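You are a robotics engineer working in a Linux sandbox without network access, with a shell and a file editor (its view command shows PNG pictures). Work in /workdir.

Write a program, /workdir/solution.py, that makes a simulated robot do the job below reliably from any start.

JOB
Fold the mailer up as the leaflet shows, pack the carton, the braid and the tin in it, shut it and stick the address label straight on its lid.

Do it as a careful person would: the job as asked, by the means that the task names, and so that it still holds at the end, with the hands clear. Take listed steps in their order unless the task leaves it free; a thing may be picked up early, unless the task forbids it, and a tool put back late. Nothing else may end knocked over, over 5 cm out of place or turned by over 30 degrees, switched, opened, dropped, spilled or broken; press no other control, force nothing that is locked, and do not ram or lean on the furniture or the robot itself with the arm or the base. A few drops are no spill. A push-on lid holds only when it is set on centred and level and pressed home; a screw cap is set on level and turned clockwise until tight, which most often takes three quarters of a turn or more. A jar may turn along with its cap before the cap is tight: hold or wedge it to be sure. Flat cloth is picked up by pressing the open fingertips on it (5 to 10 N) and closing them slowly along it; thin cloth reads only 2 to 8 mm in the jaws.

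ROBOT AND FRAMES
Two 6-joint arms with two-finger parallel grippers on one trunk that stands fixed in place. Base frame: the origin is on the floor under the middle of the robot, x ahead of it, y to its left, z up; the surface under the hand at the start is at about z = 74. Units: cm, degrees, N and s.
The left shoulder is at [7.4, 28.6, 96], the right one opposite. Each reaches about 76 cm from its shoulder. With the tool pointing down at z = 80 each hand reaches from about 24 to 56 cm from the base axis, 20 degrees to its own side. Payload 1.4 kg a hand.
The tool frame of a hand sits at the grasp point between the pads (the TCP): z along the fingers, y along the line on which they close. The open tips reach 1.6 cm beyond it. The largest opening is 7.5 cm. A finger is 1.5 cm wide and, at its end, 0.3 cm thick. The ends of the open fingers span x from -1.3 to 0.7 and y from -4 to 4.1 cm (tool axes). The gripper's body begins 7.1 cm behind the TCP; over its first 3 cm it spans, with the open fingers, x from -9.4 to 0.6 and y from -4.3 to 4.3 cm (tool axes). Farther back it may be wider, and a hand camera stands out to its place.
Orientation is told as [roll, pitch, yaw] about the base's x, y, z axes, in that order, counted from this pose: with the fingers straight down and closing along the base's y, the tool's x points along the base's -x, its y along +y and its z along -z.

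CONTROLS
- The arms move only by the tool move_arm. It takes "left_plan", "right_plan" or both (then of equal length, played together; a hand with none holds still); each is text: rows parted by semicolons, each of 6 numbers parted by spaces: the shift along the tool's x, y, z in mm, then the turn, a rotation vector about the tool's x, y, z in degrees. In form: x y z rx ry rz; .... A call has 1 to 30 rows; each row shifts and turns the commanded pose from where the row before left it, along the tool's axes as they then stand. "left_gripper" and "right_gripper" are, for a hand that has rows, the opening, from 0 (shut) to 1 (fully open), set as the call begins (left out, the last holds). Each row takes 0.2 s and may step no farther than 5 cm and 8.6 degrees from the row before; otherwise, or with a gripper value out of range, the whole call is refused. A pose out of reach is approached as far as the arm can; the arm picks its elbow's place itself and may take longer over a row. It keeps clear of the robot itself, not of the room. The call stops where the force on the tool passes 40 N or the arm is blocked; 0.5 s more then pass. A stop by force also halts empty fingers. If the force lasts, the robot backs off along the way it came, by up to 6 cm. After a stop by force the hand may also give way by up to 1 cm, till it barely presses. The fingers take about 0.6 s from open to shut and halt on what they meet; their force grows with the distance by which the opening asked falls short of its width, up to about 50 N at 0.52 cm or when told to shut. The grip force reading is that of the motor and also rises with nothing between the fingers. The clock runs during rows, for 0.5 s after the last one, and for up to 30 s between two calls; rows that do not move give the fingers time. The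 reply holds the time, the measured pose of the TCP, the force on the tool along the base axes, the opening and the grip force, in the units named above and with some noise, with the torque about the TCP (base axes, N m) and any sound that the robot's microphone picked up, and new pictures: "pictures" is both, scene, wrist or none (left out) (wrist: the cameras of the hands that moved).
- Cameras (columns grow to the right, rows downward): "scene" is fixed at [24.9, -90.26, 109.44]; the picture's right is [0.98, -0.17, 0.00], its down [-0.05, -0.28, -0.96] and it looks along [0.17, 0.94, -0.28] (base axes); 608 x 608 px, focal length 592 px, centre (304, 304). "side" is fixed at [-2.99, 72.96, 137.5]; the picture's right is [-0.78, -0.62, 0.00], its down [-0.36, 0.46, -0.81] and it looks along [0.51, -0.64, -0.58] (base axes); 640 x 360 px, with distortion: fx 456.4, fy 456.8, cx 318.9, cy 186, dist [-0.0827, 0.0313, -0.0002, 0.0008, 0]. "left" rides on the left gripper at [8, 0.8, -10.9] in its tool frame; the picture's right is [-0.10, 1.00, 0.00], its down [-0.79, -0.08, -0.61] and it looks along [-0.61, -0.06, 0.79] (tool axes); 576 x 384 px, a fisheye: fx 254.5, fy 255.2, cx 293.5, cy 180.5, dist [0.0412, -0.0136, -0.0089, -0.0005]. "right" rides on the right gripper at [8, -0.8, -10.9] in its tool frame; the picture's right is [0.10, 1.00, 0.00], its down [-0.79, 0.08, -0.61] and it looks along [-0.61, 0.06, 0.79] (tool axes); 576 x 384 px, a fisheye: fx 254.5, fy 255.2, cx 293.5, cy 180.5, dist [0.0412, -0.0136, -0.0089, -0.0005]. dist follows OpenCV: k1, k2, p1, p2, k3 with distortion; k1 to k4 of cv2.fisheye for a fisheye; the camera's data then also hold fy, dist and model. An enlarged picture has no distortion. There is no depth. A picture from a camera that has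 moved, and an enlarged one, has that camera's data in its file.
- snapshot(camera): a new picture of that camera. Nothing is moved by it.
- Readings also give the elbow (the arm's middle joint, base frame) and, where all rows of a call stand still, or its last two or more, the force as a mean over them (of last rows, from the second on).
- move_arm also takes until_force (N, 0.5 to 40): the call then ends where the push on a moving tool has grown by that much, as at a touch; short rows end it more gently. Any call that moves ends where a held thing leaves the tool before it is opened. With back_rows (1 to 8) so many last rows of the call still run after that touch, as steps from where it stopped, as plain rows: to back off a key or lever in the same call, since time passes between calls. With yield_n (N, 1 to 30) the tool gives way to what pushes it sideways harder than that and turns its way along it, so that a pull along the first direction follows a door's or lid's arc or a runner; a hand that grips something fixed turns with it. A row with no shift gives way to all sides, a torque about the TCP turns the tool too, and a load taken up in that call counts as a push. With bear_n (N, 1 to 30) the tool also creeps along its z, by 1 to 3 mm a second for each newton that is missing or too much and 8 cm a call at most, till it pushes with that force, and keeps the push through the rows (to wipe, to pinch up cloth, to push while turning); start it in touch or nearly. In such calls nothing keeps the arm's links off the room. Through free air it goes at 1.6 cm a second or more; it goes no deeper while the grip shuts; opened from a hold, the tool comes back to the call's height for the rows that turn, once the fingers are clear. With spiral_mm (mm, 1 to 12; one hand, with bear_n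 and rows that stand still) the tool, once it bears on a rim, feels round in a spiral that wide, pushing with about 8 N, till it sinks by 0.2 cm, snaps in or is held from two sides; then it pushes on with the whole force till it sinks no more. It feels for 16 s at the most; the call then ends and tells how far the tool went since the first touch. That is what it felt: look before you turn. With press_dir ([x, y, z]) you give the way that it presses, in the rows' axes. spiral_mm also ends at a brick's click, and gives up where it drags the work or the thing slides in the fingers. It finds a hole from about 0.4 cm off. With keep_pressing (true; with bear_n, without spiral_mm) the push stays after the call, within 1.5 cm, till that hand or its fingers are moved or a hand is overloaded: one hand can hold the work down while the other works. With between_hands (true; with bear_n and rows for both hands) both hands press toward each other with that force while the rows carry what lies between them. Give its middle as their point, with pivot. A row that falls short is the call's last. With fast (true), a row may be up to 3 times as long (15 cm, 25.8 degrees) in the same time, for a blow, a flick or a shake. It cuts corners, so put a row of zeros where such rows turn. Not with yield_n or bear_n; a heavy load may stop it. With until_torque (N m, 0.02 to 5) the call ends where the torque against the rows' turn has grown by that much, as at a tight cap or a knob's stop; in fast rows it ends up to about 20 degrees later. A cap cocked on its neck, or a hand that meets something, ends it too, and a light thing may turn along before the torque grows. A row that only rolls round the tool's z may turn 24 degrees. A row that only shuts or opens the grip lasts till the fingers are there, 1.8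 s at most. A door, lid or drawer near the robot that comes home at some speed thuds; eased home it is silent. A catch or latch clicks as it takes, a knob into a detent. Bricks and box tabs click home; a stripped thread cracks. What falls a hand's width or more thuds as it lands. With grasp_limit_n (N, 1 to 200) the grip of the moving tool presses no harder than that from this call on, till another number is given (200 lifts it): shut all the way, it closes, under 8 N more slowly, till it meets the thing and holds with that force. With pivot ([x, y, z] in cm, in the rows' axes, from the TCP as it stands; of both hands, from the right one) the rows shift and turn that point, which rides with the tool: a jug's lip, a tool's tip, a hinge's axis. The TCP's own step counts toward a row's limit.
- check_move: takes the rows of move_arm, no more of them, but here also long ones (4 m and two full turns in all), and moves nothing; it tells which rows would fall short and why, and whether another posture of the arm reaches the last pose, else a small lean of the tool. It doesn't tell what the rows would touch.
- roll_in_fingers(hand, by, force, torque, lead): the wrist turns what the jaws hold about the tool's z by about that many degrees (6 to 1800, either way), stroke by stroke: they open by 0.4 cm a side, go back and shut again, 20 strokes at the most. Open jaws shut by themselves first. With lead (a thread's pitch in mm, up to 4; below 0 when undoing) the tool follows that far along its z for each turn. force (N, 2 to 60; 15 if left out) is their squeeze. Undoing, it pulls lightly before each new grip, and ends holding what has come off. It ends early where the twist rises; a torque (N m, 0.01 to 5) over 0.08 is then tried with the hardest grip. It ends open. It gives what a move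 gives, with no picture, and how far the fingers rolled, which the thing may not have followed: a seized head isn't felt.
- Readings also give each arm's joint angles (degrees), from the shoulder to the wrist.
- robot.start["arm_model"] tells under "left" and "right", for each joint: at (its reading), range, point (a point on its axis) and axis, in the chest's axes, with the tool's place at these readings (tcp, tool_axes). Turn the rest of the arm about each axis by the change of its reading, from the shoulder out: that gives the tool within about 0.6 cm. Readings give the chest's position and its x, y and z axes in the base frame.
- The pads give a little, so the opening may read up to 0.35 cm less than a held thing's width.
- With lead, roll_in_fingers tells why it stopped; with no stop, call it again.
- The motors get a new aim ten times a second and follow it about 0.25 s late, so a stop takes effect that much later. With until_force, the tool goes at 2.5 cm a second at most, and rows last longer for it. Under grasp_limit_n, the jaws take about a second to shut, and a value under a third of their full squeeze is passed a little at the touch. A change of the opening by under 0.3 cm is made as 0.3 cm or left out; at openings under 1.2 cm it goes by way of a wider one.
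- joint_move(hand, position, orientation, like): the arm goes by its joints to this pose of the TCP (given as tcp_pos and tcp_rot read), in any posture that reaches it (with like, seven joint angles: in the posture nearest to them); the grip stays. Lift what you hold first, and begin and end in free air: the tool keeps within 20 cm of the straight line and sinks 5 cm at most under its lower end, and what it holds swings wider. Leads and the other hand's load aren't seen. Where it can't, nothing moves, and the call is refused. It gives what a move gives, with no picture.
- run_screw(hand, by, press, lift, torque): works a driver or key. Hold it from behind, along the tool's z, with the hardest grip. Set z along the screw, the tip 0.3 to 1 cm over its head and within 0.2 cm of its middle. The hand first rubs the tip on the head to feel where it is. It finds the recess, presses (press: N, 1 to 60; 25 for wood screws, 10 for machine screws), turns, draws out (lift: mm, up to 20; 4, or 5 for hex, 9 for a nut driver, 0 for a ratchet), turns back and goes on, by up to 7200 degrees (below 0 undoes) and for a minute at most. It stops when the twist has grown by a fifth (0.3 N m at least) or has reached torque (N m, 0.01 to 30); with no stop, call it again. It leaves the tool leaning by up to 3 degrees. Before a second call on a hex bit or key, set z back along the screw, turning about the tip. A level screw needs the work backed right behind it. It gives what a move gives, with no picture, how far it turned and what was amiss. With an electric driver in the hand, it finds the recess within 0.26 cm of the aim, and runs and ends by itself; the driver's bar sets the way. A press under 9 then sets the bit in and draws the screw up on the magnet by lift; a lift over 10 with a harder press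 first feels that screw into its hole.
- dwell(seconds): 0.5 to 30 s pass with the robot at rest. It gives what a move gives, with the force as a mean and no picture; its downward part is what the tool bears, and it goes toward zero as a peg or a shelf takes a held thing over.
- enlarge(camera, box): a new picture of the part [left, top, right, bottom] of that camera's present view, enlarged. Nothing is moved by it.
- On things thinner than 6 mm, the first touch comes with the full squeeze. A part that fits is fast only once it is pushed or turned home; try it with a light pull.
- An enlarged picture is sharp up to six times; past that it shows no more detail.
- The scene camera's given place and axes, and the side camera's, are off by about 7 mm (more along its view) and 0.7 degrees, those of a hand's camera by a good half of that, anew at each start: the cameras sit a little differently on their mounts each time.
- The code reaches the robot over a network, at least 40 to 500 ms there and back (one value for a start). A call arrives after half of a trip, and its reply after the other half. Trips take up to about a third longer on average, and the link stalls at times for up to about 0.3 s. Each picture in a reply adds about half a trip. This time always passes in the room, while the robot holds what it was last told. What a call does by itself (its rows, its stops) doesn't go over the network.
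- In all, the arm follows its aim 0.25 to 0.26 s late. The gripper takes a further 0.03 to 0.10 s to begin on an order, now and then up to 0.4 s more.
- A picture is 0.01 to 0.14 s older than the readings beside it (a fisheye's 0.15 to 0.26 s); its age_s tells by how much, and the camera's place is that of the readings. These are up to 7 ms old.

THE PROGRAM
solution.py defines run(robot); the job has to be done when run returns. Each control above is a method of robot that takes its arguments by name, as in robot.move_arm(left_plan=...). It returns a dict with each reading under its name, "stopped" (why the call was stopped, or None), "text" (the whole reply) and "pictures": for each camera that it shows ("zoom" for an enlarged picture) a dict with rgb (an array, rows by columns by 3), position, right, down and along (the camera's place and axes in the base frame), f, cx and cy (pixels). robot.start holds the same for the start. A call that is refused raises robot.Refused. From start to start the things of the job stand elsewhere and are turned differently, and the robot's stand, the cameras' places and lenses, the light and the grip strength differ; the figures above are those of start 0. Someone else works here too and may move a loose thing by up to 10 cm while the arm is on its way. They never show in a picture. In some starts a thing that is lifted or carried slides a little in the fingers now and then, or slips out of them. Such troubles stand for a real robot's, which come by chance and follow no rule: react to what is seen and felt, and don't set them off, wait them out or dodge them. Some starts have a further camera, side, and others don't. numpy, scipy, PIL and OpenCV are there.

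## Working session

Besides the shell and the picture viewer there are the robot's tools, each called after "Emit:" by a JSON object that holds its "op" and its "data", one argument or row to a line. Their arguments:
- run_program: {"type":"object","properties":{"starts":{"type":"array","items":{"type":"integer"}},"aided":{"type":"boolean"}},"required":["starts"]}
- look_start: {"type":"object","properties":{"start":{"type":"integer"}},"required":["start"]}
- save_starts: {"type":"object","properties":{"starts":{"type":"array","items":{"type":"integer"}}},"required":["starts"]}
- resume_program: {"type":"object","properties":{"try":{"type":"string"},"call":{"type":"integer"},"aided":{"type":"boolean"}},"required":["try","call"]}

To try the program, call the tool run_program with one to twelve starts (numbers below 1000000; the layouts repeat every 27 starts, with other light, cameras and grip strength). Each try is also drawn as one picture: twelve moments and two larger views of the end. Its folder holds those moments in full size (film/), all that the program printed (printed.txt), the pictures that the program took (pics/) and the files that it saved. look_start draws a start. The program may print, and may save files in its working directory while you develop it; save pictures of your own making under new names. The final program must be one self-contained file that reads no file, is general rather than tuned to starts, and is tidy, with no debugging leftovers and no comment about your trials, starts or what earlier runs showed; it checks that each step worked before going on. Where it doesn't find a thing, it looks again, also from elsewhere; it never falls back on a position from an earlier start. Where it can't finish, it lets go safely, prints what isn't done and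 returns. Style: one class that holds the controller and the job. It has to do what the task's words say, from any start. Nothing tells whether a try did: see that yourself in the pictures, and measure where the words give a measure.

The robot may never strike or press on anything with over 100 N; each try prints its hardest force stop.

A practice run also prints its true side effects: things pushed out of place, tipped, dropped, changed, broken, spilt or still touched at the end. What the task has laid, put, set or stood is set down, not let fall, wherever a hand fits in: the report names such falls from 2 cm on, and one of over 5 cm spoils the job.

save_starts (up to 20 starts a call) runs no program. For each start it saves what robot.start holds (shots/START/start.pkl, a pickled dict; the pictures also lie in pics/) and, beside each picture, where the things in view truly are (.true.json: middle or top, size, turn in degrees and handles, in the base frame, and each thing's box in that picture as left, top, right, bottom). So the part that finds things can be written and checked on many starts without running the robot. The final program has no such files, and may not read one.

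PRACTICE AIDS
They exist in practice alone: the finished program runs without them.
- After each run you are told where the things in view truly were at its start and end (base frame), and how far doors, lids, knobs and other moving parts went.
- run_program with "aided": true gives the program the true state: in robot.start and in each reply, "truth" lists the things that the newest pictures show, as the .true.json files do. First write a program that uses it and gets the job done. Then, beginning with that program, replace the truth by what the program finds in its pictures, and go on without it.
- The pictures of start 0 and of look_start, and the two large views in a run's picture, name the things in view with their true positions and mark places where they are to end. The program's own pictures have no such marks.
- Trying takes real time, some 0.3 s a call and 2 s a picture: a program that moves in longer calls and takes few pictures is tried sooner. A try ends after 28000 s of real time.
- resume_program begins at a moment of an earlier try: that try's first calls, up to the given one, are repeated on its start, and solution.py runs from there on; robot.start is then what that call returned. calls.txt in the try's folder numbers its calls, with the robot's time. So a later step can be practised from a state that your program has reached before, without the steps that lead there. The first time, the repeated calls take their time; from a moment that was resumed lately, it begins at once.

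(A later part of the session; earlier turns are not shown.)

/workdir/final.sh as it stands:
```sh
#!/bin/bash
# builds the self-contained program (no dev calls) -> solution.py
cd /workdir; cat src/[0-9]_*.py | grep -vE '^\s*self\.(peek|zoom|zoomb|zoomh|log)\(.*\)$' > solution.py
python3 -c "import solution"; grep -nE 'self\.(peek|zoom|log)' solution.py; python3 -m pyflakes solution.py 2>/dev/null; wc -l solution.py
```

```bash
cd /workdir && cat src/4_pack.py src/5_lid.py
```

```text
    # ------------------------------------------------------------ packing

    def roomy_place(self, outline, poses, enough):
        """A place nearby that keeps an outline clear and leaves enough leeway in the poses, and its cost."""
        places = np.r_[[self.place], grid(np.arange(36, 47, 1.5), np.arange(-14, 13, 2), np.arange(-112, -83, 4))]
        costs = 2 * self.crowding(places, outline) + np.abs(places - self.place) @ [.03, .03, .015] + .3
        costs[0] -= .3
        best, poses = (np.inf, None), list(poses)
        for k in np.argsort(costs):
            lack = 0
            for n, (hand, target) in enumerate(poses):
                if costs[k] + lack >= best[0]:
                    poses.insert(0, poses.pop(max(0, n - 1)))
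                    break
                lack = max(lack, enough - self.leeway(hand, [target], places[k]))
            best = min(best, (costs[k] + lack, k), key=lambda choice: choice[0])
        return places[best[1]], best[0]

    def move_box(self, outline, poses):
        """Slides the open box to where an outline is clear and the hands have room for the poses, and lets go of it."""
        goal = self.roomy_place(outline, poses, 4)[0]
        self.log('== box', goal)
        if self.holding or (goal != self.place).any():
            if not self.holding:
                self.take_by_side('right')
            self.go('left', self.aside('left'), grip=OPENING)
            self.shift_box(goal)
            self.go('left', self.aside('left', 27, -5))
            self.let_go('right', self.aside('right'))
            self.holding = None
            self.look(HANDS, ['lid'])

    def room_from_box(self, target):
        """How far a hand in this pose of the base frame keeps from the open box, leaving its fingers aside."""
        tcp, tool, _ = self.to_mailer(target)
        outside = np.abs((tcp + HAND_BALLS[:, :3] @ tool.T)[:, None] - OPEN_BOX[:, 0]) - OPEN_BOX[:, 1]
        return (np.linalg.norm(outside.clip(0), axis=2).min(1) - HAND_BALLS[:, 3]).min()

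    def sight_good(self, name, near=False):
        """Where, and how high, the right camera sees one of the goods outside the box, if it does."""
        view = self.view('right')
        mailer = cv2.dilate(cover(view, mailer_rims(self.place, self.angles)), np.ones((15, 15)))
        place, floor, share = find_good(view, good_evidence(view, name) * (1 - mailer), name, TRAY, near)
        self.log('== good', name, place, round(floor, 2), round(share, 2))
        return place if share > .12 else None, floor

    def search_good(self, name):
        """Looks over the tray and round it until one of the goods is seen; gives its place."""
        middle, shoulder = (self.tray.min(0) + self.tray.max(0)) / 2, self.arms['right']['points'][0, :2]
        beside = self.to_base(pose((19, -3, 0), np.eye(3)))[0][:2]
        for spot in [*(middle + [(-5, 0), (-14, 2), (6, 3), (7, -9), (-8, -10)]), beside]:
            out, reach = unit(spot - shoulder), np.linalg.norm(spot - shoulder)
            place = np.r_[shoulder + out * np.clip(reach, 28, 48), np.degrees(np.arctan2(*out[::-1])) - 90]

            def at(pitch):
                return pose(19 * Z, across('right', 0, pitch))

            pitches = np.arange(np.clip(2 * (reach - 28), -25, 0), 46, 5)
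            pitch = self.least_pitch('right', lambda p: [at(p)], pitches, place)
            self.drive({'right': self.swing('right', at(pitch), place)}, {'right': OPENING}, step=4)
            place = self.sight_good(name)[0]
            if place is not None:
                return place
        return None

    @staticmethod
    def on_good(u, v, z):
        """The pose that holds one of the goods with its underside's middle at a point."""
        return pose((u, v - .2, z + .7), across('right', 0, 34))

    def holds_good(self, name):
        return abs(self.gap('right') - GOODS[name][0][0]) < .7

    def pick_good(self, name, place):
        """Closes in on one of the goods, looking again on the way, and lifts it; tells whether that worked."""
        def ease(place):
            turn = np.linalg.norm(spin_of(self.aim['right'][1].T @ self.to_base(self.on_good(0, 0, 0), place)[1]))
            room = min(self.room_from_box(self.to_base(self.on_good(0, 0, z), place)) for z in (0, 9))
            return min(6, room + 1, self.leeway('right', [self.on_good(0, 0, z) for z in (0, 4)], place)) - .01 * turn

        def at(up):
            tcp, axes, _ = self.on_good(0, 0, floor + up)
            return self.hover('right', tcp + TIP * axes[:, 2], axes, place)

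        floor = TRAY
        for look, up in enumerate((7, 3.2, 3.2, 3.2, 3.2)):
            place = max((place + turn * Z for turn in range(0, 360, 20 if name == 'tin' else 180)), key=ease)
            self.drive({'right': self.swing('right', at(up), place)}, {'right': GOODS[name][0][0] + 1.8})
            seen, floor = self.sight_good(name, near=True)
            if seen is None:
                return False
            change = np.r_[seen[:2] - place[:2], 0 if name == 'tin' else (seen[2] - place[2] + 90) % 180 - 90]
            place = place + change
            if look and (np.abs(change) < [1, 1, 10]).all():
                break
        else:
            return False
        self.go('right', at(2), at(0), place=place, step=.7, hold=1)
        self.go('right', at(0), place=place, grip=0, hold=9, grasp_limit_n=7)
        if not self.holds_good(name):
            self.go('right', at(0), at(0), at(0), at(7), place=place, grip=OPENING)
            return False
        self.carrying, self.way_back = name, [self.to_base(at(up), place) for up in (9, 2, 0)]
        self.go('right', at(1), at(2), at(4), at(9), place=place, step=2)
        return True

    def set_good_down(self, name, u, floor):
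        """Carries one of the goods over the side wall and sets it down toward the back, clear of the tuck."""
        self.drive({'right': self.swing('right', self.on_good(24, -1, 10))})
        self.look()
        if not self.holds_good(name):
            raise Trouble(f'the {name} slipped out of the fingers')
        self.go('right', self.on_good(13, -1, 10), self.on_good(u, -1, 9.5), self.on_good(u, .1, 8.5))
        self.go('right', self.on_good(u, .1, floor + 6), self.on_good(u, .1, floor + 2), step=1.2)
        self.go('right', self.on_good(u, .9, floor + .9), self.on_good(u, .9, floor + .1), step=.5, hold=1)
        self.carrying = None
        self.go('right', *[self.on_good(u, .9, floor + .1)] * 3, self.on_good(u, .7, floor + 2), self.on_good(u, .1, 8),
                self.on_good(u + 3, -1, 10), self.aside('right', 10, -7, 13), grip=GOODS[name][0][0] + .8, step=2)

    def lies_in_box(self, name, floor):
        """Looks into the box from above; tells whether one of the goods lies there."""
        looking = [self.hover('right', point, along('right')) for point in ((10, -7, 13), (0, -2, 13))]
        self.drive({'right': self.swing('right', self.aside('right', 10, -7, 13))})
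        self.go('right', *looking, grip=OPENING)
        view, (origin, axes) = self.view('right'), frame_of(self.place)
        corners = origin + np.c_[rectangle(np.array([17, 10])), [floor + THICK] * 4] @ axes.T
        inside = cv2.fillPoly(np.zeros(view['light'].shape, np.uint8), [np.int32(project(view, corners))], 1) > 0
        place, _, share = find_good(view, np.where(inside, good_evidence(view, name, inside), -1), name, floor)
        self.log('== inside', name, (place[:2] - origin[:2]) @ axes[:2, :2], place[2] - self.place[2], round(share, 2))
        self.go('right', looking[0], self.aside('right', 15, -6))
        return share > .25

    def pack_good(self, name, u, floor):
        """Takes one of the goods from the tray and sets it down in the box."""
        for _ in range(6):
            try:
                place = None if self.carrying else self.search_good(name)
                if place is not None and not self.pick_good(name, place):
                    continue
                if self.carrying:
                    self.set_good_down(name, u, floor)
            except Trouble:
                self.log('== trouble')
                self.carrying = self.carrying if self.holds_good(name) else None
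                self.drive({'right': [raised_to(self.aim['right'], 12)]})
            if not self.carrying and self.lies_in_box(name, floor):
                return
        raise Trouble(f'the {name} could not be packed')

    def pack(self):
        """Sets the box well away from the tray, as the hand's camera stands far out in picking, and fills it."""
        self.angles.update(back=89.5, front=89, lid=0)
        room = np.r_[grid(range(-13, 22, 2), range(-6, 7, 2)), grid(range(13, 28, 2), range(2, 21, 2))] @ [1, 1j]
        self.move_box(room, [('right', self.on_good(*point)) for point in ((3, 0, 2), (-3, 1, 0), (-3, 0, 9))])
        self.pack_good('carton', -2.8, CARD)
        self.pack_good('braid', 3.1, CARD)
        self.pack_good('tin', -2.8, CARD + THICK)

    # ------------------------------------------------------------ shutting the lid

    def on_lid(self, point, axes, part=(0, 0, TIP), push=(0, 0, 0), **angles):
        """A pose that rides on the lid: the point as on the flat blank, the axes as for the upright lid."""
        turn, shift = panel_frames({**self.angles, **angles})['lid']
        return pose(shift + turn @ point, turn @ spin(-90 * U) @ axes, part, push)

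    def pinch_lid(self, hand, out=0, up=0, push=(0, 0, 0), **angles):
        """The pose in which the jaws straddle the lid's side, over its wing."""
        return self.on_lid((SIDE[hand] * (5.5 + out), LID + 6.2 + up, 0), along(hand, 68), push=push, **angles)

    def by_wing(self, hand, angle, out=0, up=0, gap=5.5):
        """The pose with the front fingertip on a wing that stands at this angle."""
        g = SIDE[hand]
        return self.on_lid((g * (WING + 3.8 * cos(angle) + out), LID + 5.8 + up, 3.8 * sin(angle)), along(hand, 68),
                           (0, g * gap / 2, TIP))

    def poke(self, name, u, v, force=0, off=0, **angles):
        """The pose with the right hand's shut fingertips on the outside of the lid or the tuck."""
        turn, shift = panel_frames({**self.angles, **angles})[name]
        return pose(shift + turn @ (u, v, -CARD / 2 - off), along('right', 35, 15), tip_for(35), force * turn[:, 2])

    def on_tuck(self, angle, lid=44, force=6, off=0):
        return self.poke('tuck', -3, TUCK + 4.8, force, off, lid=lid, tuck=angle)

    def on_top(self, lid, force=0, off=0):
        return self.poke('lid', 1, TUCK - 1.5, force, off, lid=lid)

    def make_room_for_lid(self):
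        """Brings the box to where the hands best reach the hardest poses of shutting it."""
        poses = [(hand, self.by_wing(hand, -25, 0, up)) for hand in HANDS for up in (0, 4.3)]
        poses += [('left', self.pinch_lid('left', out, lid=lid)) for out, lid in ((0, 0), (0, 60), (5, 60))]
        poses += [('right', target) for target in (self.on_tuck(0, off=3), self.on_tuck(70), self.on_tuck(125, 60))]
        self.look(HANDS, ['lid'])
        self.move_box(grid(range(-13, 18, 2), range(-6, 7, 2)) @ [1, 1j], poses)

    def take_by_lid(self):
        """The left hand comes down over the lid's side and pinches it."""
        self.go('left', lifted(self.pinch_lid('left', 4.5, 4.5), -7 * V), self.pinch_lid('left', 4, 4.5), grip=5)
        self.go('left', self.pinch_lid('left', 2, 1.5), self.pinch_lid('left', .6), step=2)
        self.go('left', self.pinch_lid('left', .6), grip=0, hold=4, grasp_limit_n=200)
        if self.gap('left') < .08:
            raise Trouble('the lid was missed')
        self.go('left', self.pinch_lid('left', .6, 0, -4 * Z))

    def crease_wing(self, hand):
        """Sweeps a wing inward and pinches it flat on the lid."""
        for _ in range(3):
            self.go(hand, self.by_wing(hand, -25, 0, 4.3), self.by_wing(hand, -25), grip=5.5, step=2)
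            self.go(hand, *[self.by_wing(hand, a) for a in range(-25, 136, 16)], step=1)
            self.go(hand, self.pinch_lid(hand), grip=0, hold=4, step=.5, grasp_limit_n=200)
            self.peek(hand)
            if self.gap(hand) > .37:
                return
            self.go(hand, *[self.pinch_lid(hand)] * 3, self.pinch_lid(hand, 2, 1.5), self.pinch_lid(hand, 4, 4.5),
                    grip=5.5)
        raise Trouble(f'the {hand} wing would not fold')

    def crease_wings(self):
        """Creases both wings so that they spring back about square to the lid; the left hand keeps hold of it."""
        self.take_by_lid()
        self.go('right', lifted(self.by_wing('right', 0, 0, 4.5), -7 * V), grip=5.5)
        self.crease_wing('right')
        self.go('left', self.pinch_lid('left', .6))
        self.go('left', *[self.pinch_lid('left', .6)] * 3, self.pinch_lid('left', 2, 1.5),
                self.pinch_lid('left', 4.5, 4.5), grip=4)
        self.crease_wing('left')
        self.go('right', self.pinch_lid('right'), *[self.by_wing('right', a) for a in range(135, 74, -15)],
                self.by_wing('right', 75, 3), grip=5.5, step=1.5)
        self.angles.update({'left wing': 172, 'right wing': 102})

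    def fold_tuck(self):
        """The left hand brings the lid part way down, and the right one folds the tuck in behind the front wall."""
        def holder(lid, against=(0, 0, 0)):
            push = -4 * Z - .8 * np.minimum(against, (0, 9, 0))
            return self.to_base(self.pinch_lid('left', 0, 0, push, lid=lid), place)

        place, lid = self.place, 0
        folding, entering = [(a, 44) for a in np.linspace(10, 125, 12)], [(125, a) for a in (48, 52, 56, 60)]
        for _ in range(4):
            self.drive({'left': [holder(a) for a in np.linspace(lid, 44, 7)],
                        'right': [self.to_base(lifted(self.on_tuck(0, force=0), (17, 0, 3)))]}, {'right': 0}, step=1.5)
            self.go('right', self.on_tuck(0, force=0, off=3), self.on_tuck(0, force=0, off=.5), step=2)
            for stage, step in ((folding, 1), (entering, .7)):
                self.drive({'right': [self.to_base(self.on_tuck(*state)) for state in stage],
                            'left': [holder(state[1], self.on_tuck(*state)[2][:3]) for state in stage]},
                           step=step, hold=1)
            away = [self.on_tuck(112, 60, 0, 1), lifted(self.on_tuck(100, 60, 0, 1), 6 * Z),
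                    self.hover('right', (5, -6, 16), along('right', 20, 10))]
            self.drive({'right': [self.to_base(target) for target in away], 'left': [holder(60)]})
            self.zoom((0, 0, 8))
            propped, self.angles['lid'] = self.where('left')[0][2] - self.aim['left'][0][2] > .2, 60
            if self.measure(['right'], 'tuck', [0, 20, 40, 60, 110]) > 85 and not propped:
                return
            lid = 60
        raise Trouble('the tuck would not go in')

    def shut_lid(self):
        """The right hand takes the lid over from the left one and presses it home."""
        self.go('right', self.on_top(60, 0, 2))
        self.go('right', self.on_top(60), self.on_top(62, 3), step=.7)
        pinch = lifted(self.to_mailer(self.aim['left']), 0)
        self.go('left', pinch, pinch, lifted(pinch, -5 * U), grip=2.2, step=1)
        self.go('left', lifted(pinch, (-6, 0, 5)), self.hover('left', (-15, -3, 16), along('left', 25)))
        self.angles.update({'tuck': 88, 'left wing': 100, 'right wing': 100})
        for force in (20, 25, 30):
            self.go('right', *[self.on_top(a, 3) for a in range(66, 85, 6)], step=.5)
            self.press('right', lambda up, push: self.on_top(91, push, up), force)
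            clear = lifted(self.on_top(50, 0, 3), (5, 0, 3))
            self.go('right', self.on_top(90), self.on_top(70, 0, 1), self.on_top(50, 0, 3), clear)
            self.go('right', self.hover('right', (12, -3, 16), along('right', 15)), grip=OPENING)
            self.angles['lid'] = 91
            lid = likeliest(self.look(), self.place, self.angles, 'lid', range(55, 92, 4))
            self.log('== lid', lid)
            if lid > 80:
                return
            self.go('right', clear, self.on_top(50, 0, 1), grip=0)
        raise Trouble('the lid would not stay shut')
```

```bash
cd /workdir && ./final.sh && wc -l solution.py && awk 'length>120' solution.py | head && grep -n "peek\|self.log\|zoom" solution.py | head
```

```text
1900 solution.py
1900 solution.py
```

```bash
cd /workdir && grep -n "def " src/*.py | awk -F: '{print $1":"$2":"$3}' | head -150; sed -n '/def change_hands/,/def [a-z_]*(self.*:$/p' src/3_fold.py | head -80
```

```text
src/0_head.py:65:def cutting_pattern()
src/0_head.py:67:    def whole(half)
src/0_head.py:97:def unit(a)
src/0_head.py:102:def spin(vector)
src/0_head.py:107:def spin_of(matrix)
src/0_head.py:111:def cos(angle)
src/0_head.py:115:def sin(angle)
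src/0_head.py:119:def grid(*values)
src/0_head.py:124:def frame_of(place)
src/0_head.py:129:def pose(point, axes, part=(0, 0, TIP), push=(0, 0, 0))
src/0_head.py:135:def across(hand, tilt=0, pitch=0)
src/0_head.py:140:def along(hand, tilt=0, pitch=0)
src/0_head.py:146:def edgewise(turn, tilt, side)
src/0_head.py:151:def tip_for(pitch)
src/0_head.py:156:def arc(crease, out, upright, gap, corner=0)
src/0_head.py:163:    def at(angle, radius, tilt, inward=0, onward=0, down=0, up=0, gap=gap)
src/0_head.py:170:def lifted(target, shift)
src/0_head.py:174:def raised_to(target, height)
src/0_head.py:179:def panel_frames(angles)
src/0_head.py:189:def rim(outline, step=.5)
src/0_head.py:205:def mailer_rims(place, angles)
src/0_head.py:214:def project(view, points)
src/0_head.py:225:def sample(image, pixels, outside=np.nan)
src/0_head.py:231:def make_view(picture)
src/0_head.py:239:def nudged(view, change)
src/0_head.py:244:def cover(view, rims)
src/0_head.py:254:def edge_pixels(view, points)
src/0_head.py:261:def against_table(view, rims)
src/0_head.py:268:def find_edges(view, field, points, reach, least)
src/0_head.py:282:def fit_edges(model, fields, spread, reaches, least, wanted=None)
src/0_head.py:295:        def misfit(x)
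src/0_head.py:310:def camera_from_blank(view, place)
src/0_head.py:323:def top_view(view, field, origin, shape, step, height=0)
src/0_head.py:329:def blank_seen_at(view)
src/0_head.py:350:def mount_from_fingers(view)
src/0_head.py:364:def own_hand(view)
src/0_head.py:376:def off_table(view)
src/0_head.py:387:def card_evidence(view)
src/0_head.py:394:def table_edge(views, place)
src/0_head.py:404:def likeliest(views, place, angles, name, candidates)
src/0_head.py:412:def agreement(views, evidence, place, angles)
src/0_head.py:422:def likeliest_place(views, evidence, place, angles)
src/0_head.py:424:    def score(place)
src/0_head.py:432:def table_colour(view, place)
src/0_head.py:439:def slate_things(views, place, edge)
src/0_head.py:457:def rectangle(size)
src/0_head.py:461:def best_place(evidence, origin, step, size, yaws, border=.8)
src/0_head.py:463:    def drawn(size, yaw)
src/0_head.py:477:def fit_white(view, points_at, spread, reaches)
src/0_head.py:481:    def wanted(x)
src/0_head.py:488:def whiteness(view)
src/0_head.py:492:def find_label(view, near, height, reach=16)
src/0_head.py:494:    def points_at(x)
src/0_head.py:505:def find_held_label(view, tip, axes)
src/0_head.py:507:    def points_at(x)
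src/0_head.py:516:def climb(score, steps)
src/0_head.py:526:def good_evidence(view, name, card=None)
src/0_head.py:538:def good_cover(view, name, place, floor, sides=True, more=0)
src/0_head.py:547:def find_good(view, evidence, name, floor=TRAY, near=False)
src/0_head.py:552:    def score(place, floor)
src/0_head.py:556:    def raised(x)
src/1_core.py:14:    def __init__(self, robot)
src/1_core.py:39:    def forward(self, hand, joints)
src/1_core.py:49:    def inverse(self, hand, tcp, tool, joints=None, margin=1)
src/1_core.py:64:    def weight_on(self, hand, joints)
src/1_core.py:73:    def deflection(errors, torques)
src/1_core.py:77:    def reading(self, hand)
src/1_core.py:81:    def joints(self, hand)
src/1_core.py:84:    def truly(self, hand, joints, torques, errors)
src/1_core.py:89:    def where(self, hand)
src/1_core.py:94:    def posture(self, hand, target, joints=None, margin=1)
src/1_core.py:98:    def to_base(self, target, place=None)
src/1_core.py:102:    def to_mailer(self, target)
src/1_core.py:106:    def leeway(self, hand, targets, place=None)
src/1_core.py:123:    def reaches(self, hand, targets, place=None)
src/1_core.py:132:    def least_pitch(self, hand, targets_at, pitches, place=None)
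src/1_core.py:139:    def hover(self, hand, point, axes, place=None)
src/1_core.py:147:    def aside(self, hand, u=14, v=-3, z=16, place=None)
src/1_core.py:151:    def nearest_posture(self, hand, target, joints)
src/1_core.py:161:    def command_for(self, hand, target, joints)
src/1_core.py:169:    def drive(self, ways, grip=None, step=3.0, hold=0, **options)
src/1_core.py:211:    def plan(self, hand, rows)
src/1_core.py:222:    def listen(self, reply)
src/1_core.py:226:    def move(self, ways, grip=None, place=None, **options)
src/1_core.py:231:    def swing(self, hand, target, place=None)
src/1_core.py:242:    def go(self, hand, *way, grip=None, **options)
src/1_core.py:245:    def press(self, hand, at, force, up=.6)
src/1_core.py:259:    def pin(self, hand, u, v, tilt=25, force=21, above=9)
src/1_core.py:261:        def at(up, force=0)
src/1_core.py:264:        def leaning(pitch, up, force=0)
src/1_core.py:272:    def unpin(self, up=9)
src/1_core.py:277:    def work(self, hand, *way, grip=None, **options)
src/1_core.py:284:    def warily(self)
src/1_core.py:293:    def in_free_air(self, hand)
src/1_core.py:298:    def settle(self, hand, share=.3)
src/1_core.py:303:    def gap(self, hand)
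src/1_core.py:308:    def raw_view(self, hand)
src/1_core.py:313:    def corrected(self, view, errors=None)
src/1_core.py:321:    def informed(self, raw)
src/1_core.py:325:    def view(self, hand)
src/1_core.py:328:    def locate(self, views, creases=())
src/1_core.py:330:        def state(x)
src/1_core.py:334:        def model(x)
src/1_core.py:338:        def wanted(x)
src/1_core.py:344:    def believe(self, place, angles)
src/1_core.py:350:    def find_mailer(self, views, creases=())
src/1_core.py:362:    def look(self, hands=HANDS, creases=())
src/1_core.py:368:    def calibrate(self, sightings)
src/1_core.py:370:        def misfit(x)
src/1_core.py:392:    def survey(self, stations)
src/2_drag.py:4:    def look_around(self)
src/2_drag.py:6:        def station(x, y, z, axes)
src/2_drag.py:31:    def crowding(self, places, outline)
src/2_drag.py:42:    def free_place(self, outline, x, y)
src/2_drag.py:48:    def sliding_path(self, goal)
src/2_drag.py:62:    def press_points(self, path)
src/2_drag.py:81:    def slide(self, path)
src/2_drag.py:87:            def at(k, up=0, push=(0, 0, 0), hand=hand, spots=spots)
src/2_drag.py:100:    def station(self, u, v, z, axes)
src/2_drag.py:103:    def square_up(self)
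src/2_drag.py:123:    def keep_square(self)
src/3_fold.py:4:    def measure(self, hands, name, candidates)
src/3_fold.py:12:    def astray(self, hand)
src/3_fold.py:16:    def bite(self, hand, at, edge, gap, force=12)
src/3_fold.py:30:    def fold_back_ear(self, hand)
src/3_fold.py:34:        def path(pitch)
src/3_fold.py:37:        def corners(pitch)
src/3_fold.py:53:    def crease_back_ear(self, hand)
src/3_fold.py:64:    def park(self, hand, axes, u=18, v=-3, z=14)
src/3_fold.py:67:    def fold_front_wall(self)
src/3_fold.py:90:    def stand_front_wall(self)
src/3_fold.py:102:    def on_front_wall(self, hand, u, z, push=(0, 0, 0))
src/3_fold.py:107:    def fold_front_ear(self, hand)
src/3_fold.py:111:        def at(angle, up=0)
src/3_fold.py:131:    def crease_front_ear(self, hand)
src/3_fold.py:143:    def on_back_ear(self, hand, angle, pitch, down=0, back=0)
src/3_fold.py:149:    def take_by_ear(self, hand, angle, pitch)
src/3_fold.py:162:    def raise_back_wall(self)
src/3_fold.py:185:    def held(self, down, roll=0, inward=0)
src/3_fold.py:191:    def hold(self, down, roll=0)
src/3_fold.py:194:    def let_go(self, hand, *onward, gap=3)
src/3_fold.py:200:    def on_side(self, hand, u, z, tilt=0, gap=0)
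src/3_fold.py:204:    def round_side(self, hand, z, angle, radius, *rest)
src/3_fold.py:208:    def roll_side(self, hand)
src/3_fold.py:212:        def at(*place)
src/3_fold.py:228:    def pinch_side(self, hand)
src/3_fold.py:240:    def seat_tab(self, hand)
src/3_fold.py:245:        def palm(up, down=0)
src/3_fold.py:258:    def press_side(self, hand)
src/3_fold.py:262:        def top(up, down=0)
    def change_hands(self):
        """The right hand takes the box over and slides it to where the left strip has room."""
        self.take_by_side('right')
        self.let_go('left', self.aside('left'))
        self.angles.update(back=88, front=88)
        self.look(['left'], ['lid'])
        room = [u + 1j * v for u in range(-37, 13, 2) for v in range(-8, 7, 2)]
        self.shift_box(self.free_place(room, 38.5, 0))
        self.look(['left'], ['lid'])

    def shift_box(self, goal):
```

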